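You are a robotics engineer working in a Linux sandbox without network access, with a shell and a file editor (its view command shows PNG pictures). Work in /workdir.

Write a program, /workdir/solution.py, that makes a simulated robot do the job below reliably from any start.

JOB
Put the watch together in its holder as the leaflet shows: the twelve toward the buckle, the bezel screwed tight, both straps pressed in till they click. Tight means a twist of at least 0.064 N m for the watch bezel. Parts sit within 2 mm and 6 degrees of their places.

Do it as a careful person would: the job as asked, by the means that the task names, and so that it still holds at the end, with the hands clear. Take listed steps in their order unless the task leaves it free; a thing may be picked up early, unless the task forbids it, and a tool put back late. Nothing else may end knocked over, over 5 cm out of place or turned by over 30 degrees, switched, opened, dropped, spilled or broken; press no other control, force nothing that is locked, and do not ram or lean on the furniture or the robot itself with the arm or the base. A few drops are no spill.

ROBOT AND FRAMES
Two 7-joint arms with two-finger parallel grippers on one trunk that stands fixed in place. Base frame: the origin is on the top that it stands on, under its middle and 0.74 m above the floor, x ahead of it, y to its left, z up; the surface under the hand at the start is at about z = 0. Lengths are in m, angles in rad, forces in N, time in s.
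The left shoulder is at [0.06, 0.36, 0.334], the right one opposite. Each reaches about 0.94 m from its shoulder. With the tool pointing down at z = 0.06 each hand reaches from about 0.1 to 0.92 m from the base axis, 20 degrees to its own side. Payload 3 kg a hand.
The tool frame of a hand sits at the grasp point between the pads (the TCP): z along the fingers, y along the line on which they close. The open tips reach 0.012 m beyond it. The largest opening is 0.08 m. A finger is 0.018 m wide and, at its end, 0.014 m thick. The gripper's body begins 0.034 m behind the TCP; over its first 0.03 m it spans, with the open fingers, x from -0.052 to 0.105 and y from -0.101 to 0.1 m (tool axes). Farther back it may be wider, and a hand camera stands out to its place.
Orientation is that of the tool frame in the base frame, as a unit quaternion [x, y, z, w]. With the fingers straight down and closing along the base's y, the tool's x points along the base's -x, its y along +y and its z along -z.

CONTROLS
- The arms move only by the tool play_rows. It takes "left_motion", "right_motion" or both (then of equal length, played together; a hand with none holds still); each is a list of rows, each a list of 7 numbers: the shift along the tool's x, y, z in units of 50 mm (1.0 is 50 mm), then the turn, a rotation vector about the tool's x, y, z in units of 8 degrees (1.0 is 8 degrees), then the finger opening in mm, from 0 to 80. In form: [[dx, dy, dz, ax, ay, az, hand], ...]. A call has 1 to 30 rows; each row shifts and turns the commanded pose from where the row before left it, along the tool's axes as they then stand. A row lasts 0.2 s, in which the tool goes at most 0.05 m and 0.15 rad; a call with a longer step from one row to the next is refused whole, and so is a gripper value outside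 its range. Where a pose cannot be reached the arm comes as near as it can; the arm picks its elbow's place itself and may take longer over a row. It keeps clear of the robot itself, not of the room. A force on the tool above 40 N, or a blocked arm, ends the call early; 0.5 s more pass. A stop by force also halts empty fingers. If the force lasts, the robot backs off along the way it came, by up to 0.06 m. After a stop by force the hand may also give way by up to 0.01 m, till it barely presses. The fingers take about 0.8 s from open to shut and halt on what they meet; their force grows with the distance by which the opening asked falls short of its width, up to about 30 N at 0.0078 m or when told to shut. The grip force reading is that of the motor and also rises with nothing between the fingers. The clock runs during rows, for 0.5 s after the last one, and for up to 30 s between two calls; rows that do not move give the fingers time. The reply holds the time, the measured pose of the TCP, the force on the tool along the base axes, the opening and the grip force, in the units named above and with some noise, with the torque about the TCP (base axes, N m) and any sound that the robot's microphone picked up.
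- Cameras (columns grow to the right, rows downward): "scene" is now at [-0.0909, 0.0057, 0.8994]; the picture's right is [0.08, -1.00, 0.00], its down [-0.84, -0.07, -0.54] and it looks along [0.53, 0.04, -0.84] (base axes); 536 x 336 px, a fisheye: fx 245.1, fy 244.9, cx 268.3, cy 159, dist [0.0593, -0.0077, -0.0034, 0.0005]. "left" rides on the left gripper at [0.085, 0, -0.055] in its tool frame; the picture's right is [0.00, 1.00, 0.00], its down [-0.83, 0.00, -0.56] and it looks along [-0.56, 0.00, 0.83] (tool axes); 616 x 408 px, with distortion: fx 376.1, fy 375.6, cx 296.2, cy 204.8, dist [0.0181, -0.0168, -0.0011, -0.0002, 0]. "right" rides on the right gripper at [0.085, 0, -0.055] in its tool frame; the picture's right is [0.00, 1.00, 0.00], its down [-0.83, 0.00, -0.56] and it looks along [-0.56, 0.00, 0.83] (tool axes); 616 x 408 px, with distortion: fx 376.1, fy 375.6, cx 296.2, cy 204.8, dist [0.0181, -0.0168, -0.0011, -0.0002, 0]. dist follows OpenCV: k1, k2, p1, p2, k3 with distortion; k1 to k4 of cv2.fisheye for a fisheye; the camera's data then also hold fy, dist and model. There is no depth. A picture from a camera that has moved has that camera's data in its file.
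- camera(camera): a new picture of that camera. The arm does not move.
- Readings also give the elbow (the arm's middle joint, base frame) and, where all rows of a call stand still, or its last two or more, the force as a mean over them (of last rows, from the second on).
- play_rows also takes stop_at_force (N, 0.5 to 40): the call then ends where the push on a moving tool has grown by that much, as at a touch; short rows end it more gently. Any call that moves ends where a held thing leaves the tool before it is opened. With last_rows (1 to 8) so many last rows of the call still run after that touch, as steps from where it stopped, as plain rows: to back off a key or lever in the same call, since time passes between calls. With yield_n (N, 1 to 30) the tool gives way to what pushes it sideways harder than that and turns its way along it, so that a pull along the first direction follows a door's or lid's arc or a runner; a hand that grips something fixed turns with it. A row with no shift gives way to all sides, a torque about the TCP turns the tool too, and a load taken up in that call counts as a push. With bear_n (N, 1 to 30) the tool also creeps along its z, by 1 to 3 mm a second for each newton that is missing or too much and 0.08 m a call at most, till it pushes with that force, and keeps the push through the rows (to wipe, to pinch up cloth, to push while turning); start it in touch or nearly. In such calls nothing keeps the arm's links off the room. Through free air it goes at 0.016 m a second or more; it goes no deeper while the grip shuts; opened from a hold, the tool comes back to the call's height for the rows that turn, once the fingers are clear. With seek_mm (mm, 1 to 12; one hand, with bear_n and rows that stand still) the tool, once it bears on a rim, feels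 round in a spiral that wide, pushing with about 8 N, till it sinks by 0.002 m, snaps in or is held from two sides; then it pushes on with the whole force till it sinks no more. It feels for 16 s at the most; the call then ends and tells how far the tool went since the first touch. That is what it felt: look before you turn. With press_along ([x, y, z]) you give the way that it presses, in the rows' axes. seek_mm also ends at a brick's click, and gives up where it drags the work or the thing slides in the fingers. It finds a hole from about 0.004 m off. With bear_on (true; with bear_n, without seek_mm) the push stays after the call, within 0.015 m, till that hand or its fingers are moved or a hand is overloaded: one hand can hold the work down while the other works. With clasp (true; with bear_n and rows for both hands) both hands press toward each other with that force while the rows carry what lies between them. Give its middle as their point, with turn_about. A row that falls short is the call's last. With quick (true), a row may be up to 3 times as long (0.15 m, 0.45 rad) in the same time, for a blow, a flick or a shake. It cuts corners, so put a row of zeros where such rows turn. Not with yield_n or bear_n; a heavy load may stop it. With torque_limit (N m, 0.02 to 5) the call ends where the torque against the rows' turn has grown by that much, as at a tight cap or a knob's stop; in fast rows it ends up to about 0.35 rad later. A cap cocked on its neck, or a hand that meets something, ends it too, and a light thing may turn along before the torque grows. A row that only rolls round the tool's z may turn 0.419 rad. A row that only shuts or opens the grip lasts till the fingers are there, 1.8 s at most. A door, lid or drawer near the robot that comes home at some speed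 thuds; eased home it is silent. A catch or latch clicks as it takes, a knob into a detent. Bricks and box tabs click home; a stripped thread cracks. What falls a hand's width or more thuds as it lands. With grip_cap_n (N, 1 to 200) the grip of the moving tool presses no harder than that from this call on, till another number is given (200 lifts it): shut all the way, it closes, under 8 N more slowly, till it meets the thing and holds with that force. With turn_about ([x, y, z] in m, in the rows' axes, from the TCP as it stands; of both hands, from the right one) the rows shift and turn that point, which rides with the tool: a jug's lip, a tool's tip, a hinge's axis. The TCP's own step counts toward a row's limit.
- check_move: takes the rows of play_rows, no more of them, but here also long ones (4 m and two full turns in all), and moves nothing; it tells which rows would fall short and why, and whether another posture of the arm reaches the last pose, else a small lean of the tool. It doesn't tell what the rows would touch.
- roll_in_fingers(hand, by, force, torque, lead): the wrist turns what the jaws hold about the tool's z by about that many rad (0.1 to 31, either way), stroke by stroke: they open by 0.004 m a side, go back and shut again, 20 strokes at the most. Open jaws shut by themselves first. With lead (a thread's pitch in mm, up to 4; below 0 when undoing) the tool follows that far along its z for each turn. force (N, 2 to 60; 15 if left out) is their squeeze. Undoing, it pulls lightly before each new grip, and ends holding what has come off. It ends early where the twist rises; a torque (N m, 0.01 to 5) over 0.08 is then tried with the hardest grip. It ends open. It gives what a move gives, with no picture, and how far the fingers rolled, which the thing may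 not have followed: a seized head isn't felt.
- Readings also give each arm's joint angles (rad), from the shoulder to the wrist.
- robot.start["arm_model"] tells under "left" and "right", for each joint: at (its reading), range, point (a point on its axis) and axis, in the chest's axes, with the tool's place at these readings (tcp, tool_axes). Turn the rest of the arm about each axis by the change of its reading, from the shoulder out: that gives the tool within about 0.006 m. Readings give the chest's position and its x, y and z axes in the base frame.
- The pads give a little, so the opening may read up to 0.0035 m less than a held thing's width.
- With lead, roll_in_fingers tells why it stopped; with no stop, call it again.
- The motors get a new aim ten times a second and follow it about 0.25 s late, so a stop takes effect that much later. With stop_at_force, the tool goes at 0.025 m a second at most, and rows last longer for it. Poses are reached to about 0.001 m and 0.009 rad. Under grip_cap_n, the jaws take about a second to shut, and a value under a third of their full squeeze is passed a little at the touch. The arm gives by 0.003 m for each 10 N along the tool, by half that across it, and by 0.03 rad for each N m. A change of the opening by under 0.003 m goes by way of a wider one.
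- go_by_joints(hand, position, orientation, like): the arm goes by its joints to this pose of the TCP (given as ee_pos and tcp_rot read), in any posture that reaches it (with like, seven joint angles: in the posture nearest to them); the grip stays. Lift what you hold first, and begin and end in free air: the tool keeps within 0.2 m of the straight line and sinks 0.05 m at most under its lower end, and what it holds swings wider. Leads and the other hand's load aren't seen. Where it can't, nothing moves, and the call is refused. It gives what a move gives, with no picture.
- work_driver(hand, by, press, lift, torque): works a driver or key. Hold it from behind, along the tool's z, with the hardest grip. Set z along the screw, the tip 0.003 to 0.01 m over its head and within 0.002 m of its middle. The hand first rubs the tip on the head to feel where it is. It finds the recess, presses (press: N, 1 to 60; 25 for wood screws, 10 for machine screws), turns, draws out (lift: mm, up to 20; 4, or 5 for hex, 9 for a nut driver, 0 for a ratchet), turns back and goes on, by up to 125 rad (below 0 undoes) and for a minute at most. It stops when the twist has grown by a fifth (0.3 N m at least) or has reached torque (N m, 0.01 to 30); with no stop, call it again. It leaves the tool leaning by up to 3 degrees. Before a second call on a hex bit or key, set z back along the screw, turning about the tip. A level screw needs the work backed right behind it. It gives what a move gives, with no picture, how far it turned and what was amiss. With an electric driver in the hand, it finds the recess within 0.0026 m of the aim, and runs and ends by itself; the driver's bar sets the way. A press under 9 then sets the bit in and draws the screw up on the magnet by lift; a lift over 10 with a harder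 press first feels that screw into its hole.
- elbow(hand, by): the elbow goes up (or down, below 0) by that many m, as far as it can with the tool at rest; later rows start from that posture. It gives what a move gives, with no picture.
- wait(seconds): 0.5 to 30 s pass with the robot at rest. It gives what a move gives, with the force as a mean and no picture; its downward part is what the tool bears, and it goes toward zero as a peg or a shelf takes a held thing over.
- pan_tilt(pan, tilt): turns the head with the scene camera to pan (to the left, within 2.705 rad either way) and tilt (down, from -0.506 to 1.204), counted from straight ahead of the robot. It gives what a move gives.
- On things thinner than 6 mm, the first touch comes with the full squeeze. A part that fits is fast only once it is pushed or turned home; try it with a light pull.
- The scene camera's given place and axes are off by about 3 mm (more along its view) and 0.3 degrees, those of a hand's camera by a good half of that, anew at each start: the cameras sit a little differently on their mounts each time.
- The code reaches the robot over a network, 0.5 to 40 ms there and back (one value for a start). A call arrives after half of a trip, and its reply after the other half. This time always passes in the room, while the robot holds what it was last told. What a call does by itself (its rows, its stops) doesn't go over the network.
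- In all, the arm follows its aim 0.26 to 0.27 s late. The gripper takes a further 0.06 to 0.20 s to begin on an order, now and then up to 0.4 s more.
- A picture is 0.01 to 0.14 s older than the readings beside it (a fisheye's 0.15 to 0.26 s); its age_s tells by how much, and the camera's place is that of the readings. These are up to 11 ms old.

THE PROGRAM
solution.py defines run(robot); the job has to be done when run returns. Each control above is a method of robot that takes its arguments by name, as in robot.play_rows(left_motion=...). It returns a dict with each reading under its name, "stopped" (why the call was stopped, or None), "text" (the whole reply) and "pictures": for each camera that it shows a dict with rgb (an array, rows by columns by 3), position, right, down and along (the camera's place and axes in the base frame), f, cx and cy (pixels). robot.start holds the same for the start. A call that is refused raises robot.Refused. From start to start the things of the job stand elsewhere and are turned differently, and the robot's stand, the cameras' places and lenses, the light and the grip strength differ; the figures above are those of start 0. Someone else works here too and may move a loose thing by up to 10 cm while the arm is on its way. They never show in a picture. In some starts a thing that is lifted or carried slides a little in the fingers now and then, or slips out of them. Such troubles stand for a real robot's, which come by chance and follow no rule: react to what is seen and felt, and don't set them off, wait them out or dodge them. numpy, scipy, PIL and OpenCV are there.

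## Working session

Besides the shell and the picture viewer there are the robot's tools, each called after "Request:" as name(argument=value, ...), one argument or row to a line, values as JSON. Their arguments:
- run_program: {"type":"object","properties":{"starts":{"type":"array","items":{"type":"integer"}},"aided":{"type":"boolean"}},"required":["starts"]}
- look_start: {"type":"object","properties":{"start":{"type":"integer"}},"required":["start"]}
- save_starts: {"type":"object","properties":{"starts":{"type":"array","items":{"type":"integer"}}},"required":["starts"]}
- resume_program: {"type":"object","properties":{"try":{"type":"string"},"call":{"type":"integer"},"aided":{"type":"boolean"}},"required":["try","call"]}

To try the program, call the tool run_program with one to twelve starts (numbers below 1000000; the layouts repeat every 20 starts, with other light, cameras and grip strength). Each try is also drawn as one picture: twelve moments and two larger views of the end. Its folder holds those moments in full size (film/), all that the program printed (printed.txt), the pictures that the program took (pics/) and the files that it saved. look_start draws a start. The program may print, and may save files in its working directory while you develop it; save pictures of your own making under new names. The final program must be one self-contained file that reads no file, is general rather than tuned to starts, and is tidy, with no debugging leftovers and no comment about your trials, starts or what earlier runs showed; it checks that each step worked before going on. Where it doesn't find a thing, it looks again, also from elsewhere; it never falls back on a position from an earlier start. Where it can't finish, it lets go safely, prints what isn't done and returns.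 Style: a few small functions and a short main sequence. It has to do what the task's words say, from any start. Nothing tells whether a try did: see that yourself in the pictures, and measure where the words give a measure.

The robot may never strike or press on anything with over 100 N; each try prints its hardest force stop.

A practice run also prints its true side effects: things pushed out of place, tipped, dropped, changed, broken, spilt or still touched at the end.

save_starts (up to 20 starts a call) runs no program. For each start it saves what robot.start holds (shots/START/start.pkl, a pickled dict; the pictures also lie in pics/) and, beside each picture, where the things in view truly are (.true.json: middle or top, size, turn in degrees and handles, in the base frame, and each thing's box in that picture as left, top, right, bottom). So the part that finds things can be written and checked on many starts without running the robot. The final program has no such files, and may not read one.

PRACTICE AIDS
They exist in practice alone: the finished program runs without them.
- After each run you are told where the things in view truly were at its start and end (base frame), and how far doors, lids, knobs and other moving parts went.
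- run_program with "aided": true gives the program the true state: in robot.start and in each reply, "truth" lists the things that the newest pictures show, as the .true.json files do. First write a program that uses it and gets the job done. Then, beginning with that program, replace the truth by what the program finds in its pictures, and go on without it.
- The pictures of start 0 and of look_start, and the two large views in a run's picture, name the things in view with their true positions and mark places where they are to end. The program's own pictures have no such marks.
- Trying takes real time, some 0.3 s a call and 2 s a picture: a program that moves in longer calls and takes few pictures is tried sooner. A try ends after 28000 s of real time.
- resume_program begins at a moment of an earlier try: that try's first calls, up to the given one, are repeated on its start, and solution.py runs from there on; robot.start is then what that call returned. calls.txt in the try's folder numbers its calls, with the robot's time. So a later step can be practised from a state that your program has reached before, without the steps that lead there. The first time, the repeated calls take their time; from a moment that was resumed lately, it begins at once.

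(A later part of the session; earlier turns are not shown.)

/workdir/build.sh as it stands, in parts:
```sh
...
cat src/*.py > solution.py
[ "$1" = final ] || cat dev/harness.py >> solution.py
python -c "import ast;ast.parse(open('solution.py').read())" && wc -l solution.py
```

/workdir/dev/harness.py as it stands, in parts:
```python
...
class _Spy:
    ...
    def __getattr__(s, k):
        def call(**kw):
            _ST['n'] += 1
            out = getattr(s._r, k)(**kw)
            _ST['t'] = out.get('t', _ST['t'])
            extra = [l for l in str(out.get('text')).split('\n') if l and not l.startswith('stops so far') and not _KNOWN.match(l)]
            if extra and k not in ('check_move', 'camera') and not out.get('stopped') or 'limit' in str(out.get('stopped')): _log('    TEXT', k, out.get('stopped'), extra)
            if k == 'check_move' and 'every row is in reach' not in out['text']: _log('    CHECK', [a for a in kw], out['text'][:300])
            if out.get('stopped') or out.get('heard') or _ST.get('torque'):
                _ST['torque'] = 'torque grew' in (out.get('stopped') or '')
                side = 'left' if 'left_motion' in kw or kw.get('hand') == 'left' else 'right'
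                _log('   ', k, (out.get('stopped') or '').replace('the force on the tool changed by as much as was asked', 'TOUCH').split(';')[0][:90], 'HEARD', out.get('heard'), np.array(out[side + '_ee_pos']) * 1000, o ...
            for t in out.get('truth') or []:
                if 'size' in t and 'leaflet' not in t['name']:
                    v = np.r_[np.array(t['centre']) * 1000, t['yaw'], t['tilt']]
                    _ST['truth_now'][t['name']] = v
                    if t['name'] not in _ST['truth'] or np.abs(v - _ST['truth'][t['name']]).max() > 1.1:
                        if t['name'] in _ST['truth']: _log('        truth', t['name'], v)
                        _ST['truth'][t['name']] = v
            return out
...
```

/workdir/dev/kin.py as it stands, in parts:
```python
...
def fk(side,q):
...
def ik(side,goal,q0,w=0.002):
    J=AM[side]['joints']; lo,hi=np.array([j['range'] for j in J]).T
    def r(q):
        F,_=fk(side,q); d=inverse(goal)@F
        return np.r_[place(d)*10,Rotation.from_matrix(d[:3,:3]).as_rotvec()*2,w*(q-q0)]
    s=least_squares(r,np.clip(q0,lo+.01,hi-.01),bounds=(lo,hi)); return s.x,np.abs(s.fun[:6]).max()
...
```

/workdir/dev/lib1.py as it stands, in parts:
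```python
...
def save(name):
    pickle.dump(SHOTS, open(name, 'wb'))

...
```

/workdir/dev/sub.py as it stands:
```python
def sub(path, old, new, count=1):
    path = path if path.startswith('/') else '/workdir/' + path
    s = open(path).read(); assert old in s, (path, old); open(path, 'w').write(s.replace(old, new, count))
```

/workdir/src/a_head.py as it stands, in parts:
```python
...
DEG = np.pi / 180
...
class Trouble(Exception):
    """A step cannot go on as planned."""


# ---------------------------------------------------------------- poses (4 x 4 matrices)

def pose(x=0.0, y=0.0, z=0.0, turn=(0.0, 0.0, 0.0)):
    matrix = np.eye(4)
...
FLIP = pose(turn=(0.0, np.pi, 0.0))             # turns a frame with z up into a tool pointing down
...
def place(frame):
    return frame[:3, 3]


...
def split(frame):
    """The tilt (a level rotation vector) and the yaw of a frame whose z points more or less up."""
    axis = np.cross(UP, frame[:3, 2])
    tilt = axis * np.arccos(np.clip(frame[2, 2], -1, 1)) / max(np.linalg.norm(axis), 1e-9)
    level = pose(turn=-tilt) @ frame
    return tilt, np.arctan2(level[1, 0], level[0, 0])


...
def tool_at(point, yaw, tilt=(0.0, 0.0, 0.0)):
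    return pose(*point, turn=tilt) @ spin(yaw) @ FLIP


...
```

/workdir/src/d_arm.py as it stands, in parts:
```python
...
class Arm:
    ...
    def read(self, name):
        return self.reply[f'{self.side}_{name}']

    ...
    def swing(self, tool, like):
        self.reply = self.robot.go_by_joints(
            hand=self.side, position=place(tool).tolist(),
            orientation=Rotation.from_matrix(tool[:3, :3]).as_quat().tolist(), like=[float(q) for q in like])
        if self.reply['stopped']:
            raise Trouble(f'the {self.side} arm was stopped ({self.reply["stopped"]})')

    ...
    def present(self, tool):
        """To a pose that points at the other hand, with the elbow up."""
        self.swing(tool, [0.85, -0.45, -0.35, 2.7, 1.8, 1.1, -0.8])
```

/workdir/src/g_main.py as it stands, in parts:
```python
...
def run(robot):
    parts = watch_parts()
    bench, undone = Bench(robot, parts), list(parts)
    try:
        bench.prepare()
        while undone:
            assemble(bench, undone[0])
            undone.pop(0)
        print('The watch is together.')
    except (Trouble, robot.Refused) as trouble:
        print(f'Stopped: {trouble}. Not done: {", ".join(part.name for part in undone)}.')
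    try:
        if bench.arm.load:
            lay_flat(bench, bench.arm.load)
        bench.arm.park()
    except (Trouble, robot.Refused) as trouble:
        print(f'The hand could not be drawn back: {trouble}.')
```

View /workdir/runs/050_start60/film.png

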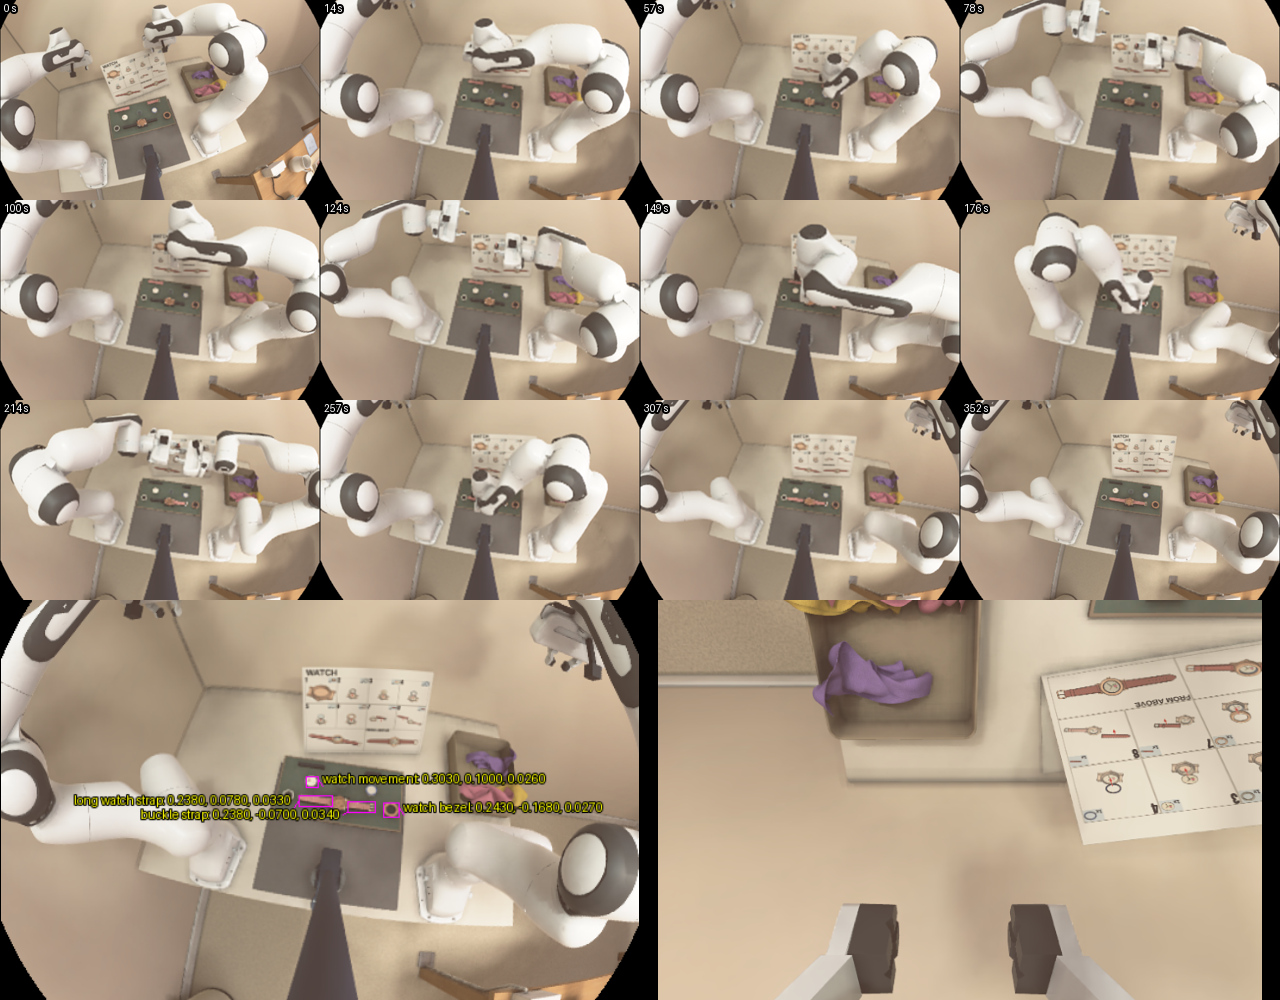

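```bash
cd /workdir/dev; cat > t51.py <<'E'
from kin import *
np.set_printoptions(suppress=True, precision=2, linewidth=200)
for j in AM['right']['joints']: print(j['range'])
def show(side,q):
    F,p=fk(side,np.array(q)); print(side,np.array(q),'tcp',place(F),'elbow',p[3],'wrist',p[5])
show('left',[0.9,-0.7,-0.7,2.6,1.2,1.,0.3])
show('right',[1.4,-0.9,-1.,2.9,1.6,0.7,0.5])
show('right',[-0.1,-0.5,0.6,2.7,2.1,1.4,-2.3])
show('right',[0,-0.6,0,2.0,0,1.7,0])
show('right',[0.9,-0.2,0,2.3,0,1.1,-0.7])
for x,z in ((0.37,0.38),(0.42,0.38),(0.40,0.34)):
  for yaw in (90,-90):
    for back in (0,0.09):
      for j1 in (0.0,0.4,0.8,1.2):
        goal=tool_at((x,-back,z),yaw*DEG,(90*DEG,0,0))
        q0=np.array([j1,-0.4,0.5-j1,2.7,2.0,1.3,-0.85-yaw*DEG])
        q,e=ik('right',goal,q0)
        print(x,z,yaw,back,q,round(e,3),'elbow',fk('right',q)[1][3],'wrist',fk('right',q)[1][5])
E
python t51.py
```

```text
[-2.86234, 2.86234]
[-1.72788, 1.72788]
[-2.86234, 2.86234]
[0.10472, 3.03687]
[-2.86234, 2.86234]
[-0.57596, 3.12414]
[-3.64774, 2.07694]
left [ 0.9 -0.7 -0.7  2.6  1.2  1.   0.3] tcp [0.44 0.16 0.47] elbow [0.01 0.51 0.62] wrist [0.35 0.35 0.53]
right [ 1.4 -0.9 -1.   2.9  1.6  0.7  0.5] tcp [ 0.34 -0.07  0.36] elbow [ 0.09 -0.59  0.57] wrist [ 0.29 -0.28  0.42]
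right [-0.1 -0.5  0.6  2.7  2.1  1.4 -2.3] tcp [0.38 0.   0.41] elbow [-0.03 -0.3   0.64] wrist [ 0.31 -0.2   0.46]
right [ 0.  -0.6  0.   2.   0.   1.7  0. ] tcp [ 0.41 -0.36  0.58] elbow [-0.05 -0.36  0.64] wrist [ 0.31 -0.36  0.79]
right [ 0.9 -0.2  0.   2.3  0.   1.1 -0.7] tcp [0.35 0.01 0.33] elbow [ 0.07 -0.35  0.66] wrist [ 0.3  -0.05  0.54]
0.37 0.38 90 0 [ 0.03 -0.42  0.48  2.73  2.04  1.36 -2.36] 0.0 elbow [-0.   -0.32  0.65] wrist [ 0.31 -0.21  0.44]
0.37 0.38 90 0 [ 0.41 -0.37  0.13  2.72  1.99  1.24 -2.41] 0.0 elbow [ 0.02 -0.37  0.66] wrist [ 0.31 -0.21  0.45]
0.37 0.38 90 0 [ 0.79 -0.37 -0.24  2.71  1.95  1.12 -2.46] 0.0 elbow [ 0.05 -0.4   0.66] wrist [ 0.31 -0.21  0.45]
0.37 0.38 90 0 [ 1.15 -0.43 -0.57  2.7   1.9   0.99 -2.5 ] 0.0 elbow [ 0.07 -0.44  0.65] wrist [ 0.32 -0.21  0.45]
0.37 0.38 90 0.09 [-0.08 -0.52  0.3   2.84  1.81  1.54 -2.33] 0.0 elbow [-0.03 -0.33  0.65] wrist [ 0.31 -0.3   0.44]
0.37 0.38 90 0.09 [ 0.28 -0.49 -0.03  2.84  1.74  1.38 -2.36] 0.0 elbow [-0.01 -0.38  0.65] wrist [ 0.31 -0.3   0.44]
0.37 0.38 90 0.09 [ 0.63 -0.52 -0.35  2.83  1.68  1.22 -2.38] 0.0 elbow [ 0.   -0.44  0.65] wrist [ 0.31 -0.3   0.44]
0.37 0.38 90 0.09 [ 0.93 -0.61 -0.62  2.83  1.61  1.06 -2.39] 0.0 elbow [ 0.02 -0.49  0.63] wrist [ 0.31 -0.3   0.44]
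0.37 0.38 -90 0 [ 0.03 -0.42  0.48  2.73  2.04  1.36  0.78] 0.0 elbow [-0.   -0.32  0.65] wrist [ 0.31 -0.21  0.44]
0.37 0.38 -90 0 [ 0.41 -0.37  0.13  2.72  1.99  1.24  0.73] 0.0 elbow [ 0.02 -0.37  0.66] wrist [ 0.31 -0.21  0.45]
0.37 0.38 -90 0 [ 0.79 -0.37 -0.24  2.71  1.95  1.12  0.68] 0.0 elbow [ 0.05 -0.4   0.66] wrist [ 0.31 -0.21  0.45]
0.37 0.38 -90 0 [ 1.15 -0.43 -0.57  2.7   1.9   0.99  0.64] 0.0 elbow [ 0.07 -0.44  0.65] wrist [ 0.32 -0.21  0.45]
0.37 0.38 -90 0.09 [-0.08 -0.52  0.3   2.84  1.81  1.54  0.81] 0.0 elbow [-0.03 -0.33  0.65] wrist [ 0.31 -0.3   0.44]
0.37 0.38 -90 0.09 [ 0.28 -0.49 -0.03  2.84  1.74  1.38  0.78] 0.0 elbow [-0.01 -0.38  0.65] wrist [ 0.31 -0.3   0.44]
0.37 0.38 -90 0.09 [ 0.63 -0.52 -0.35  2.83  1.68  1.22  0.76] 0.0 elbow [ 0.   -0.44  0.65] wrist [ 0.31 -0.3   0.44]
0.37 0.38 -90 0.09 [ 0.93 -0.61 -0.62  2.83  1.61  1.06  0.75] 0.0 elbow [ 0.02 -0.49  0.63] wrist [ 0.31 -0.3   0.44]
0.42 0.38 90 0 [-0.03 -0.26  0.48  2.6   1.96  1.35 -2.38] 0.0 elbow [ 0.05 -0.32  0.66] wrist [ 0.36 -0.21  0.44]
0.42 0.38 90 0 [ 0.37 -0.23  0.09  2.59  1.92  1.27 -2.41] 0.0 elbow [ 0.07 -0.35  0.66] wrist [ 0.36 -0.21  0.45]
0.42 0.38 90 0 [ 0.78 -0.24 -0.3   2.58  1.89  1.19 -2.44] 0.0 elbow [ 0.08 -0.38  0.66] wrist [ 0.36 -0.21  0.45]
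0.42 0.38 90 0 [ 1.17 -0.29 -0.66  2.58  1.85  1.09 -2.46] 0.0 elbow [ 0.1  -0.4   0.66] wrist [ 0.36 -0.21  0.45]
0.42 0.38 90 0.09 [-0.13 -0.34  0.32  2.69  1.77  1.53 -2.36] 0.0 elbow [ 0.03 -0.33  0.66] wrist [ 0.36 -0.3   0.44]
0.42 0.38 90 0.09 [ 0.26 -0.32 -0.05  2.69  1.71  1.41 -2.38] 0.0 elbow [ 0.04 -0.37  0.66] wrist [ 0.36 -0.3   0.44]
0.42 0.38 90 0.09 [ 0.65 -0.35 -0.41  2.69  1.66  1.29 -2.39] 0.0 elbow [ 0.05 -0.41  0.66] wrist [ 0.36 -0.3   0.44]
0.42 0.38 90 0.09 [ 0.99 -0.44 -0.73  2.68  1.6   1.15 -2.4 ] 0.0 elbow [ 0.06 -0.46  0.65] wrist [ 0.36 -0.3   0.44]
0.42 0.38 -90 0 [-0.03 -0.26  0.48  2.6   1.96  1.35  0.76] 0.0 elbow [ 0.05 -0.32  0.66] wrist [ 0.36 -0.21  0.44]
0.42 0.38 -90 0 [ 0.37 -0.23  0.09  2.59  1.92  1.27  0.73] 0.0 elbow [ 0.07 -0.35  0.66] wrist [ 0.36 -0.21  0.45]
0.42 0.38 -90 0 [ 0.78 -0.24 -0.3   2.58  1.89  1.19  0.71] 0.0 elbow [ 0.08 -0.38  0.66] wrist [ 0.36 -0.21  0.45]
0.42 0.38 -90 0 [ 1.17 -0.29 -0.66  2.58  1.85  1.09  0.68] 0.0 elbow [ 0.1  -0.41  0.66] wrist [ 0.36 -0.21  0.45]
0.42 0.38 -90 0.09 [-0.13 -0.34  0.32  2.69  1.77  1.53  0.78] 0.0 elbow [ 0.03 -0.33  0.66] wrist [ 0.36 -0.3   0.44]
0.42 0.38 -90 0.09 [ 0.26 -0.32 -0.05  2.69  1.71  1.41  0.76] 0.0 elbow [ 0.04 -0.37  0.66] wrist [ 0.36 -0.3   0.44]
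0.42 0.38 -90 0.09 [ 0.65 -0.35 -0.41  2.69  1.66  1.29  0.75] 0.0 elbow [ 0.05 -0.41  0.66] wrist [ 0.36 -0.3   0.44]
0.42 0.38 -90 0.09 [ 0.99 -0.44 -0.73  2.68  1.6   1.15  0.74] 0.0 elbow [ 0.06 -0.46  0.65] wrist [ 0.36 -0.3   0.44]
0.4 0.34 90 0 [-0.02 -0.21  0.5   2.66  2.    1.36 -2.49] 0.0 elbow [ 0.06 -0.32  0.66] wrist [ 0.35 -0.21  0.41]
0.4 0.34 90 0 [ 0.38 -0.19  0.1   2.65  1.97  1.29 -2.52] 0.0 elbow [ 0.08 -0.34  0.66] wrist [ 0.35 -0.21  0.41]
0.4 0.34 90 0 [ 0.79 -0.19 -0.3   2.65  1.94  1.23 -2.54] 0.0 elbow [ 0.09 -0.37  0.66] wrist [ 0.35 -0.21  0.41]
0.4 0.34 90 0 [ 1.19 -0.24 -0.68  2.64  1.91  1.15 -2.57] 0.0 elbow [ 0.1  -0.39  0.66] wrist [ 0.35 -0.21  0.41]
0.4 0.34 90 0.09 [-0.13 -0.3   0.34  2.76  1.78  1.53 -2.47] 0.0 elbow [ 0.04 -0.33  0.66] wrist [ 0.35 -0.3   0.41]
0.4 0.34 90 0.09 [ 0.26 -0.28 -0.04  2.76  1.74  1.43 -2.49] 0.0 elbow [ 0.05 -0.37  0.66] wrist [ 0.35 -0.3   0.41]
0.4 0.34 90 0.09 [ 0.66 -0.31 -0.43  2.75  1.69  1.32 -2.5 ] 0.0 elbow [ 0.06 -0.4   0.66] wrist [ 0.35 -0.3   0.41]
0.4 0.34 90 0.09 [ 1.01 -0.39 -0.76  2.75  1.64  1.19 -2.51] 0.0 elbow [ 0.07 -0.45  0.65] wrist [ 0.35 -0.3   0.41]
0.4 0.34 -90 0 [-0.02 -0.21  0.5   2.66  2.    1.36  0.65] 0.0 elbow [ 0.06 -0.32  0.66] wrist [ 0.35 -0.21  0.41]
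0.4 0.34 -90 0 [ 0.38 -0.19  0.1   2.65  1.97  1.29  0.62] 0.0 elbow [ 0.08 -0.34  0.66] wrist [ 0.35 -0.21  0.41]
0.4 0.34 -90 0 [ 0.79 -0.19 -0.3   2.65  1.94  1.23  0.6 ] 0.0 elbow [ 0.09 -0.37  0.66] wrist [ 0.35 -0.21  0.41]
0.4 0.34 -90 0 [ 1.19 -0.24 -0.68  2.64  1.91  1.14  0.57] 0.0 elbow [ 0.1  -0.39  0.66] wrist [ 0.35 -0.21  0.41]
0.4 0.34 -90 0.09 [-0.13 -0.3   0.34  2.76  1.78  1.53  0.67] 0.0 elbow [ 0.04 -0.33  0.66] wrist [ 0.35 -0.3   0.41]
0.4 0.34 -90 0.09 [ 0.26 -0.28 -0.04  2.76  1.74  1.43  0.65] 0.0 elbow [ 0.05 -0.37  0.66] wrist [ 0.35 -0.3   0.41]
0.4 0.34 -90 0.09 [ 0.66 -0.31 -0.43  2.75  1.69  1.32  0.64] 0.0 elbow [ 0.06 -0.4   0.66] wrist [ 0.35 -0.3   0.41]
0.4 0.34 -90 0.09 [ 1.01 -0.39 -0.76  2.75  1.64  1.19  0.63] 0.0 elbow [ 0.07 -0.45  0.65] wrist [ 0.35 -0.3   0.41]
```

```bash
cd /workdir; ls shots; python - <<'E'
from PIL import Image
import glob
ims=[Image.open(glob.glob(f'/workdir/shots/{s}/pics/*scene.png')[0]) for s in range(20)]
W,H=402,252
sheet=Image.new('RGB',(W*4,H*5))
for i,im in enumerate(ims): sheet.paste(im.resize((W,H)),(i%4*W,i//4*H))
sheet.save('/workdir/pics/rooms.png')
E
```

```text
0
1
10
11
12
13
14
15
16
17
18
19
2
3
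4
5
6
7
8
9
```

View /workdir/pics/rooms.png

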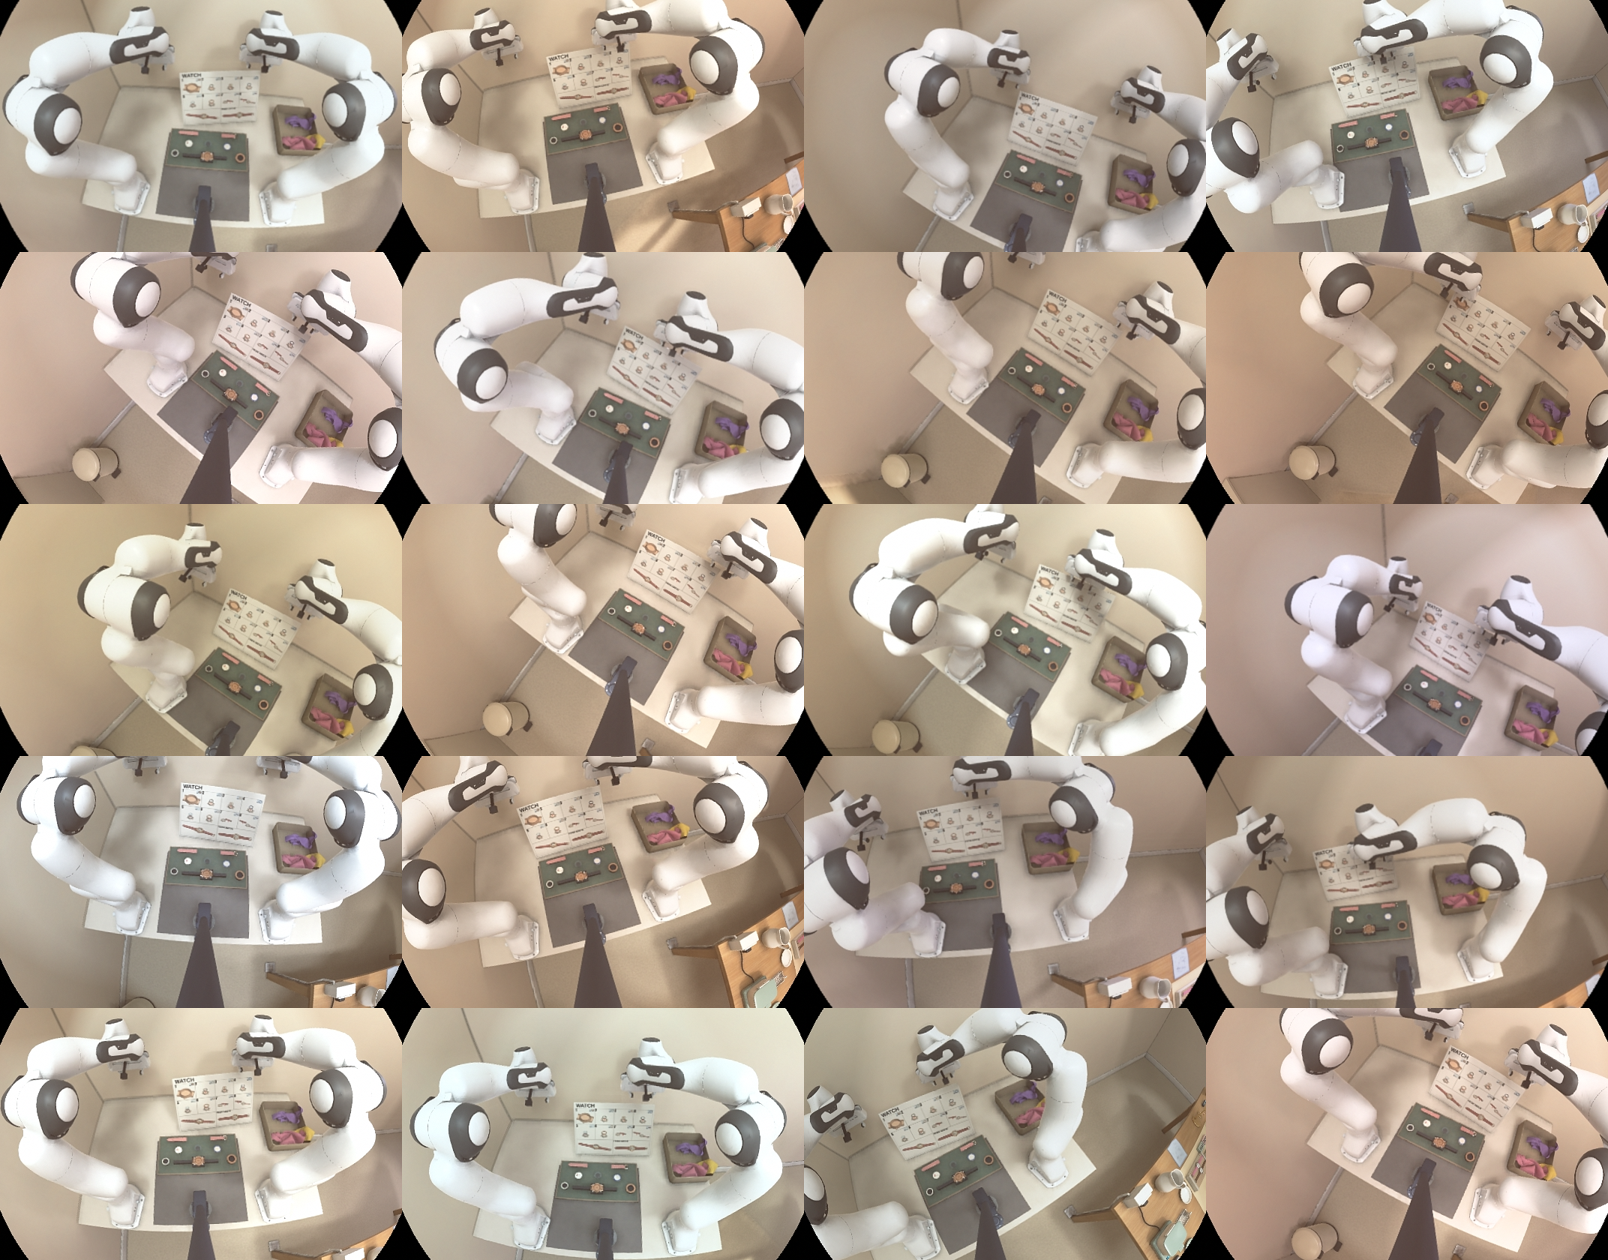

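```bash
cd /workdir/dev; python - <<'E'
from sub import sub
sub('src/d_arm.py','''        """To a pose that points at the other hand, with the elbow up."""
        self.swing(tool, [0.85, -0.45, -0.35, 2.7, 1.8, 1.1, -0.8])''','''        """To a pose that points at the other hand, with the elbow tucked in, away from the walls."""
        self.swing(tool, [0.0, -0.45, 0.4, 2.75, 1.9, 1.4, -0.8 - self.sign * split(tool @ FLIP)[1]])''')
sub('src/d_arm.py','''raise Trouble(f'the {self.side} arm was stopped ({self.reply["stopped"]})')''','''raise Blocked(f'the {self.side} arm ran into something ({self.reply["stopped"]})')''')
sub('src/a_head.py','''    """A step cannot go on as planned."""
''','''    """A step cannot go on as planned."""


class Blocked(Exception):
    """An arm's way is barred, so that trying again could do harm."""
''')
import re
p='/workdir/src/g_main.py'; s=open(p).read(); s=s.replace('(Trouble, robot.Refused)','(Trouble, Blocked, robot.Refused)'); open(p,'w').write(s)
sub('dev/harness.py',"not l.startswith('stops so far')","not l.startswith('stops so far') and not (l.startswith('hardest press') and _ST.get('hard') == l or l.startswith('hardest press') and _ST.update(hard=l))")
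E
cd ..; ./build.sh; cat dev/exp_turn.py >> solution.py
```

```text
1097 solution.py
```

Request:
run_program(
  starts=[60,64,74,63],
  aided=true,
)

```text
start 60: the program ran to its end; ended at 433 s after 278 calls; force stops 0; side effects: none; picture: runs/051_start60/film.png
truly, at the start (base frame, m): watch movement middle [0.303, 0.1, 0.026], turned -115.0 degrees; watch bezel middle [0.243, -0.168, 0.027], turned -90.0 degrees; buckle strap middle [0.367, -0.113, 0.024], turned -90.0 degrees; long watch strap middle [0.367, 0.111, 0.023], turned -90.0 degrees; watch leaflet middle [0.549, -0.047, 0.133], turned -81.0 degrees; cloth basket middle [0.423, -0.5, 0.04], turned -90.0 degrees; purple display cloth middle [0.487, -0.548, 0.034]; pink polishing cloth middle [0.341, -0.484, 0.04]
truly, at the end (base frame, m): watch movement middle [0.303, 0.1, 0.026], turned -115.0 degrees; dial rim middle [0.303, -0.1, 0.024], turned -90.0 degrees; watch glass middle [0.313, 0.0, 0.024], turned -90.0 degrees; watch bezel middle [0.244, -0.168, 0.027], turned -90.0 degrees; buckle strap middle [0.239, -0.071, 0.034], turned -90.0 degrees; long watch strap middle [0.238, 0.077, 0.033], turned -90.0 degrees
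calls 278 robot s 433 real s 636

start 64: the program ran to its end; ended at 325 s after 187 calls; force stops 0; side effects: none; picture: runs/051_start64/film.png
truly, at the start (base frame, m): watch movement middle [0.203, 0.15, 0.026], turned -115.0 degrees; watch bezel middle [0.143, -0.118, 0.027], turned -90.0 degrees; buckle strap middle [0.267, -0.063, 0.024], turned -90.0 degrees; long watch strap middle [0.267, 0.161, 0.023], turned -90.0 degrees; watch leaflet middle [0.436, 0.111, 0.133], turned -83.0 degrees
truly, at the end (base frame, m): watch movement middle [0.203, 0.15, 0.026], turned -115.0 degrees; dial rim middle [0.203, -0.05, 0.024], turned -90.0 degrees; watch glass middle [0.213, 0.05, 0.024], turned -90.0 degrees; watch bezel middle [0.143, -0.118, 0.027], turned -90.0 degrees; buckle strap middle [0.138, -0.02, 0.034], turned -90.0 degrees; long watch strap middle [0.137, 0.128, 0.033], turned -89.0 degrees
long strap: the left hand did not get where it should (None)
calls 187 robot s 325 real s 500

start 74: the program ran to its end; ended at 342 s after 189 calls; force stops 0; side effects: none; picture: runs/051_start74/film.png
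truly, at the start (base frame, m): watch movement middle [0.303, 0.3, 0.026], turned -115.0 degrees; watch glass middle [0.313, 0.2, 0.024], turned -90.0 degrees; watch bezel middle [0.243, 0.032, 0.027], turned -90.0 degrees; buckle strap middle [0.367, 0.087, 0.024], turned -90.0 degrees; long watch strap middle [0.367, 0.311, 0.023], turned -90.0 degrees; watch leaflet middle [0.53, 0.145, 0.133], turned -86.0 degrees; open watch case middle [0.236, 0.2, 0.035], turned -90.0 degrees; watch board middle [0.288, 0.2, 0.018], turned -90.0 degrees
truly, at the end (base frame, m): watch movement middle [0.303, 0.3, 0.026], turned -115.0 degrees; watch glass middle [0.313, 0.2, 0.024], turned -90.0 degrees; watch bezel middle [0.243, 0.032, 0.027], turned -90.0 degrees; buckle strap middle [0.238, 0.131, 0.034], turned -90.0 degrees; long watch strap middle [0.238, 0.279, 0.033], turned -90.0 degrees
long strap: the left hand did not get where it should (None)
calls 189 robot s 342 real s 508

start 63: the program ran to its end; ended at 340 s after 193 calls; force stops 0; side effects: none; picture: runs/051_start63/film.png
truly, at the start (base frame, m): watch movement middle [0.253, 0.2, 0.026], turned -115.0 degrees; watch bezel middle [0.193, -0.068, 0.027], turned -90.0 degrees; buckle strap middle [0.317, -0.013, 0.024], turned -90.0 degrees; long watch strap middle [0.317, 0.211, 0.023], turned -90.0 degrees; watch leaflet middle [0.473, 0.01, 0.133], turned -87.0 degrees; watch board middle [0.238, 0.1, 0.018], turned -90.0 degrees; open watch case middle [0.186, 0.1, 0.035], turned -90.0 degrees
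truly, at the end (base frame, m): watch movement middle [0.253, 0.2, 0.026], turned -115.0 degrees; dial rim middle [0.253, 0.0, 0.024], turned -90.0 degrees; watch glass middle [0.263, 0.1, 0.024], turned -90.0 degrees; watch bezel middle [0.193, -0.068, 0.027], turned -90.0 degrees; buckle strap middle [0.188, 0.031, 0.034], turned -90.0 degrees; long watch strap middle [0.188, 0.179, 0.033], turned -90.0 degrees
long strap: the left hand did not get where it should (None)
calls 193 robot s 340 real s 506
```

```bash
cd /workdir; for s in 64 74; do echo == $s; grep -n -v "truth" runs/051_start$s/log.txt | awk '/turn_over/{c=14} c&&c--' | cut -c1-230; done; echo; grep -n -v truth runs/051_start60/log.txt | grep -E "> |< |HEARD|TEXT" | cut -c1-170
```

```text
== 64
44:[ 44   72s] > turn_over buckle strap
46:[ 45   76s] > present
48:[ 46   79s]     right [ 0.1 -0.4  0.4  2.7  2.   1.3 -2.4]
49:[ 46   79s] > take_over buckle strap
50:[ 46   79s] > present
51:[ 47   83s]     left [ 0.1 -0.7  0.1  2.9  1.9  1.4  0.9]
52:[ 49   87s]     feel left 1 calls, err [-0.9 -1.  -0.5] at [ 370.7   14.6  423.2   89.     8.4   95.7] 
53:[ 50   88s]     settle left 1 calls, err [-0.9  0.2 -0.4] at [ 369.5   14.4  423.2   89.     8.4   95.7] 
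55:[ 51   90s]     grip 0 0.0203 9.8 [0.4, 0.2, 0.5] [0.0, 0.02, -0.01] left [ 0.2 -0.6  0.3  2.8  2.1  1.2  0.9]
56:[ 52   91s]     grip 32 0.0315 0.1 [0.3, -0.4, 0.0] [-0.01, 0.01, 0.01] right [ 0.1 -0.4  0.4  2.7  2.   1.3 -2.4]
58:[ 54   97s] > come
60:[ 55  101s]     left [ 1.  -0.6  0.   2.6 -0.   1.1 -0.6]
61:[ 55  101s] > press_in buckle strap
62:[ 55  101s] > lay_down
79:[ 71  126s] > turn_over buckle strap
81:[ 72  130s] > present
83:[ 73  134s]     left [ 0.1 -0.4  0.4  2.7  2.   1.3 -2.4]
84:[ 73  134s] > take_over buckle strap
85:[ 73  134s] > present
87:[ 74  137s]     right [ 0.  -0.6  0.2  2.8  1.8  1.5  0.9]
88:[ 76  141s]     feel right 1 calls, err [ 0.4  0.1 -0.4] at [369.8 -12.6 424.2  89.4  -0.7 -90.3] 
89:[ 76  141s]     settle right 0 calls, err [ 0.4  0.1 -0.4] at [369.8 -12.6 424.2  89.4  -0.7 -90.3] 
91:[ 77  143s]     grip 0 0.0236 9.7 [1.1, -0.1, 0.4] [0.01, 0.0, 0.02] right [ 0.1 -0.5  0.4  2.7  2.   1.3  0.9]
92:[ 78  145s]     grip 32 0.0321 0.0 [0.1, -0.4, -0.1] [0.04, 0.02, 0.0] left [ 0.1 -0.4  0.4  2.7  2.   1.3 -2.4]
93:[ 80  150s] > come
95:[ 81  154s]     right [ 1.1 -0.3  0.1  2.4  0.   1.1 -0.5]
96:[ 81  154s] > press_in buckle strap
97:[ 81  154s] > lay_down
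141:[134  218s] > turn_over long strap
143:[135  222s] > present
145:[136  226s]     right [ 0.1 -0.4  0.4  2.7  2.   1.3 -2.4]
146:[136  226s] > take_over long strap
147:[136  226s] > present
149:[137  230s]     left [ 0.  -0.7  0.2  2.9  1.9  1.4  0.9]
150:[139  234s]     feel left 1 calls, err [-1.  -1.7 -1.7] at [ 370.6   15.8  422.5   89.4    6.2   94.2] 
151:[141  236s]     settle left 2 calls, err [-0.1  0.2 -0.6] at [ 368.8   14.5  423.4   89.3    6.3   94.2] 
153:[142  238s]     grip 0 0.0185 10.1 [0.1, 0.0, 0.6] [-0.03, 0.03, -0.01] left [ 0.1 -0.6  0.4  2.8  2.1  1.3  0.9]
155:[143  239s]     grip 32 0.0317 0.1 [-0.3, -0.1, 0.5] [-0.02, -0.02, -0.02] right [ 0.1 -0.4  0.4  2.7  2.   1.3 -2.4]
156:[145  245s] > come
158:[146  249s]     left [ 1.  -0.6  0.   2.6  0.   1.1 -0.6]
159:[146  249s] > press_in long strap
160:[146  249s] > lay_down
163:[147  253s] > turn_over long strap
165:[148  256s] > present
167:[149  259s]     left [ 0.1 -0.4  0.4  2.7  2.   1.4 -2.4]
168:[149  259s] > take_over long strap
169:[149  259s] > present
171:[150  262s]     right [-0.  -0.6  0.2  2.8  1.8  1.5  0.9]
173:[152  266s]     feel right 1 calls, err [ 0.4  1.8 -0.1] at [372.1 -14.1 424.2 -89.9   0.5 -90.6] 
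174:[153  267s]     settle right 1 calls, err [ 0.6 -0.3 -0.1] at [370.  -14.1 424.4 -89.9   0.5 -90.6] 
176:[154  269s]     grip 0 0.0207 9.1 [1.0, -0.6, 0.7] [0.0, -0.01, -0.01] right [ 0.1 -0.5  0.4  2.7  2.   1.3  0.9]
178:[155  270s]     grip 32 0.0315 0.0 [0.5, -0.6, 0.3] [-0.02, 0.0, 0.03] left [ 0.1 -0.4  0.4  2.7  2.   1.4 -2.4]
179:[157  276s] > come
181:[158  280s]     right [ 1.1 -0.3  0.   2.4  0.   1.1 -0.5]
182:[158  280s] > press_in long strap
183:[158  280s] > lay_down
== 74
31:[ 27   69s] > turn_over buckle strap
33:[ 28   73s] > present
35:[ 29   77s]     right [ 0.1 -0.4  0.4  2.7  2.   1.3 -2.4]
36:[ 29   77s] > take_over buckle strap
37:[ 29   77s] > present
38:[ 30   81s]     left [-0.  -0.5  0.3  2.9  1.9  1.5  0.7]
39:[ 32   84s]     feel left 1 calls, err [ 0.8  1.8 -0.2] at [367.4  13.3 336.2 -89.4  -7.4  94.1] 
40:[ 36   88s]     settle left 4 calls, err [-0.3 -0.4  0.4] at [369.7  12.9 335.1 -89.4  -7.4  94.1] 
42:[ 37   90s]     grip 0 0.0237 10.2 [-0.8, 0.4, 0.4] [0.0, 0.01, 0.01] left [ 0.1 -0.3  0.4  2.8  2.1  1.3  0.6]
43:[ 38   91s]     grip 32 0.0321 0.1 [-0.3, 0.0, -0.5] [-0.06, 0.0, 0.02] right [ 0.1 -0.4  0.4  2.7  2.   1.3 -2.4]
44:[ 40   97s] > come
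46:[ 41  102s]     left [ 0.5 -0.7  0.   2.7  0.   1.1 -1.1]
47:[ 41  102s] > press_in buckle strap
48:[ 41  102s] > lay_down
69:[ 60  134s] > turn_over buckle strap
71:[ 61  138s] > present
73:[ 62  142s]     right [ 0.1 -0.4  0.4  2.7  2.   1.3 -2.4]
74:[ 62  142s] > take_over buckle strap
75:[ 62  142s] > present
77:[ 63  146s]     left [-0.1 -0.4  0.3  2.9  1.8  1.5  0.6]
78:[ 65  150s]     feel left 1 calls, err [-0.2 -1.1  0.5] at [ 371.2   11.1  336.    88.4    0.    90. ] 
79:[ 67  152s]     settle left 2 calls, err [-0.2 -0.2  0.6] at [370.3  11.  336.   88.4  -0.2  89.8] 
81:[ 68  154s]     grip 0 0.0238 9.9 [-0.2, -0.4, -0.1] [-0.04, -0.01, -0.07] left [ 0.1 -0.3  0.4  2.8  2.   1.4  0.6]
82:[ 69  154s]     grip 32 0.0319 0.0 [-0.3, 0.1, 0.2] [0.0, 0.04, -0.02] right [ 0.1 -0.4  0.4  2.7  2.   1.3 -2.4]
83:[ 71  160s] > come
85:[ 72  165s]     left [ 0.5 -0.7  0.   2.7  0.   1.1 -1.1]
86:[ 72  165s] > press_in buckle strap
87:[ 72  165s] > lay_down
129:[129  235s] > turn_over long strap
131:[130  239s] > present
133:[131  244s]     right [ 0.1 -0.4  0.4  2.7  2.   1.3 -2.4]
134:[131  244s] > take_over long strap
135:[131  244s] > present
137:[132  247s]     left [ 0.1 -0.7  0.1  2.9  1.8  1.4  0.9]
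138:[134  251s]     feel left 1 calls, err [-1.  -1.4 -0.7] at [ 371.1   14.6  422.8   89.4    7.8   94.9] 
139:[138  255s]     settle left 4 calls, err [-0.7 -0.2 -0.5] at [ 369.9   14.3  423.1   89.4    7.9   94.9] 
140:[139  257s]     grip 0 0.0187 9.6 [-0.5, 0.0, 0.5] [-0.02, -0.02, -0.02] left [ 0.2 -0.6  0.3  2.8  2.1  1.2  0.9]
142:[140  259s]     grip 32 0.0322 0.0 [-0.1, 0.4, 0.2] [-0.02, -0.02, 0.04] right [ 0.1 -0.4  0.4  2.7  2.   1.3 -2.4]
144:[142  264s] > come
146:[143  269s]     left [ 0.5 -0.7  0.   2.7  0.   1.1 -1.1]
147:[143  269s] > press_in long strap
148:[143  269s] > lay_down
151:[144  273s] > turn_over long strap
153:[145  275s] > present
155:[146  278s]     left [ 0.1 -0.4  0.4  2.7  2.   1.3 -2.4]
156:[146  278s] > take_over long strap
157:[146  278s] > present
159:[147  281s]     right [-0.  -0.6  0.2  2.8  1.8  1.5  0.9]
160:[149  285s]     feel right 1 calls, err [ 0.9 -1.   1.5] at [369.3 -12.4 424.2 -89.8   0.2 -89.5] 
162:[150  286s]     settle right 1 calls, err [ 0.8 -0.   0.6] at [370.3 -13.3 424.1 -89.8   0.2 -89.5] 
164:[151  288s]     grip 0 0.0207 9.8 [0.4, -0.7, 0.2] [0.02, -0.02, 0.0] right [ 0.1 -0.5  0.4  2.7  2.   1.4  0.9]
166:[152  290s]     grip 32 0.0316 0.1 [-0.6, 0.2, 0.4] [0.03, -0.01, 0.02] left [ 0.1 -0.4  0.4  2.7  2.   1.3 -2.4]
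168:[154  295s] > come
170:[155  300s]     right [ 1.1  0.3 -0.   1.7  0.   1.2 -0.5]
171:[155  300s] > press_in long strap
172:[155  300s] > lay_down

3:[  5    6s] > come
5:[  6   11s] > survey
6:[ 11   16s] > search case
7:[ 11   16s] < search [238.5  -0.5  40.7   0.5   0.5 -90.3] [236.9  -0.5  39.    0.6   0.1  89.8]
9:[ 16   25s] > search spacer ring
10:[ 16   25s] < search [243.2 164.6  22.2   0.1   0.1 -90. ] [302.9  98.6  24.2   3.2  -0.3 -90. ]
11:[ 16   25s] > search movement
12:[ 16   25s] < search [ 303.   100.2   21.9    1.2    1.4 -114.2] [242.3 163.9  21.4  -0.3   0.6  -0. ]
13:[ 16   25s] > search dial rim
14:[ 16   25s] < search [ 303.9 -100.1   23.4   -1.2    1.6  -90. ] [ 295.3 -109.9    6.6   -7.9    5.5  -90. ]
15:[ 16   25s] > search bezel
16:[ 16   25s] < search [ 245.  -167.3   24.1    0.9   -0.4  -90. ] [ 241.4 -170.3   19.3   -0.8   -0.2  -90. ]
17:[ 16   25s] > search buckle strap
18:[ 16   25s] < search [367.7 -67.5  21.   -0.8   0.5 -89.8] [366.1 -69.7  15.   -2.5   1.8 -89.5]
19:[ 16   25s] > search long strap
20:[ 16   25s] < search [ 367.7   56.9   21.7    0.6    0.6   90. ] [ 363.8   62.5    7.     3.8    3.2   89.2]
21:[ 16   25s] > search glass
22:[ 16   25s] < search [313.7  -0.2  21.8  -0.2   2.7 -90. ] [213.4  -9.7  -7.6   1.6  -6.  -90. ]
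24:[ 21   55s] > pick_up buckle strap
31:[ 28   66s] > turn_over buckle strap
33:[ 29   70s] > present
36:[ 30   74s] > take_over buckle strap
37:[ 30   74s] > present
46:[ 37   89s] > come
49:[ 38   94s] > press_in buckle strap
50:[ 38   94s] > lay_down
54:[ 43  106s]     play_rows stopped in row 19 (left hand): TOUCH HEARD None [ 237.8 -105.7   41.3] [-0.4, 0.5, -0.1] [0.03, 0.04, 0.0] 0.0237 [ 1.1  0.4  0.1  2.4 -0.1  
59:[ 50  111s] > pick_up buckle strap
66:[ 59  122s] > press_in buckle strap
68:[ 59  122s] > turn_over buckle strap
70:[ 60  126s] > present
73:[ 61  130s] > take_over buckle strap
74:[ 61  130s] > present
82:[ 71  148s] > come
85:[ 72  152s] > press_in buckle strap
86:[ 72  152s] > lay_down
90:[ 75  163s]     play_rows stopped in row 19 (right hand): TOUCH HEARD None [ 237.4 -105.3   40. ] [0.4, 0.0, 0.3] [0.0, -0.04, -0.04] 0.0234 [ 0.9  0.2  0.   3.  -0.1 
95:[ 77  165s] > is_clicked buckle strap
98:[ 83  169s] < is_clicked False
99:[ 85  173s] > come
102:[ 91  179s] > pick_up buckle strap
109:[ 99  190s] > press_in buckle strap
114:[102  196s]     play_rows stopped in row 7 (left hand): TOUCH HEARD snap [238.  -49.4  38.2] [-0.7, 0.8, -0.1] [-0.09, -0.02, 0.01] 0.02 [ 1.   0.4  0.1  2.5 -0.2  0.
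118:[104  198s] > is_clicked buckle strap
121:[110  202s] < is_clicked True
123:[115  205s] > pick_up long strap
130:[123  217s] > turn_over long strap
132:[124  221s] > present
135:[125  225s] > take_over long strap
136:[125  225s] > present
146:[134  243s] > come
149:[135  247s] > press_in long strap
150:[135  247s] > lay_down
153:[138  258s]     play_rows stopped in row 19 (right hand): TOUCH HEARD None [ 238.1  105.8   41. ] [-0.2, 0.3, 0.9] [-0.03, 0.01, -0.02] 0.0187 [ 1.1  0.4  0.1  2.4 -0
158:[145  263s] > pick_up long strap
165:[153  273s] > press_in long strap
167:[153  273s] > turn_over long strap
169:[154  277s] > present
172:[155  281s] > take_over long strap
173:[155  281s] > present
181:[164  298s] > come
184:[165  303s] > press_in long strap
185:[165  303s] > lay_down
189:[168  313s]     play_rows stopped in row 20 (left hand): TOUCH HEARD None [ 240.   104.5   39.1] [-0.5, 0.1, -0.1] [0.0, 0.01, -0.01] 0.0186 [ 0.9  0.2  0.   3.  -0.1
193:[170  316s] > is_clicked long strap
196:[176  319s] < is_clicked False
197:[178  324s] > come
200:[184  330s] > pick_up long strap
207:[191  340s] > press_in long strap
213:[219  368s]     play_rows stopped in row 6 (right hand): TOUCH HEARD None [ 238.9   49.6   38.9] [-1.1, 0.1, 0.1] [0.03, 0.02, -0.02] 0.0204 [ 1.   0.4  0.1  2.5 -0.1
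217:[220  370s]     play_rows stopped in row 3 (right hand): it sank and bears again, or is held from two sides HEARD None [ 238.9   49.5   38.8] [-0.2, -0.4, 0.7] [0.02,
219:[222  372s] > is_clicked long strap
222:[228  376s] < is_clicked False
224:[233  379s] > pick_up long strap
229:[240  389s]     TEXT play_rows None ['heard: snap']
230:[240  389s]     play_rows  HEARD snap [ 238.8   49.7   48.7] [-0.1, 0.6, -0.9] [0.03, 0.01, 0.02] 0.0205 [ 1.   0.3  0.1  2.5 -0.1  0.3 -0.3]
235:[240  389s] > press_in long strap
242:[243  393s]     play_rows stopped in row 7 (right hand): TOUCH HEARD None [ 239.1   48.6   39.1] [-1.0, 0.0, 0.1] [-0.02, -0.01, 0.0] 0.0205 [ 1.   0.4  0.1  2.5 -0.1
247:[244  398s]     play_rows stopped in row 3 (right hand): it sank and bears again, or is held from two sides HEARD pop [ 238.2   48.1   38.6] [0.3, -0.3, 0.0] [-0.01, 
252:[246  400s] > is_clicked long strap
255:[252  404s] < is_clicked False
257:[257  407s] > pick_up long strap
264:[264  416s] > press_in long strap
269:[267  421s]     play_rows stopped in row 6 (right hand): TOUCH HEARD None [ 238.3   47.9   39.1] [-0.5, -0.1, -0.1] [0.01, -0.01, 0.0] 0.0204 [ 1.   0.4  0.1  2.6 -0.
272:[268  422s]     play_rows stopped in row 3 (right hand): it sank and bears again, or is held from two sides HEARD snap [ 238.3   47.8   39.2] [0.7, -0.1, 0.1] [0.07, 
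275:[270  425s] > is_clicked long strap
278:[276  428s] < is_clicked True
```

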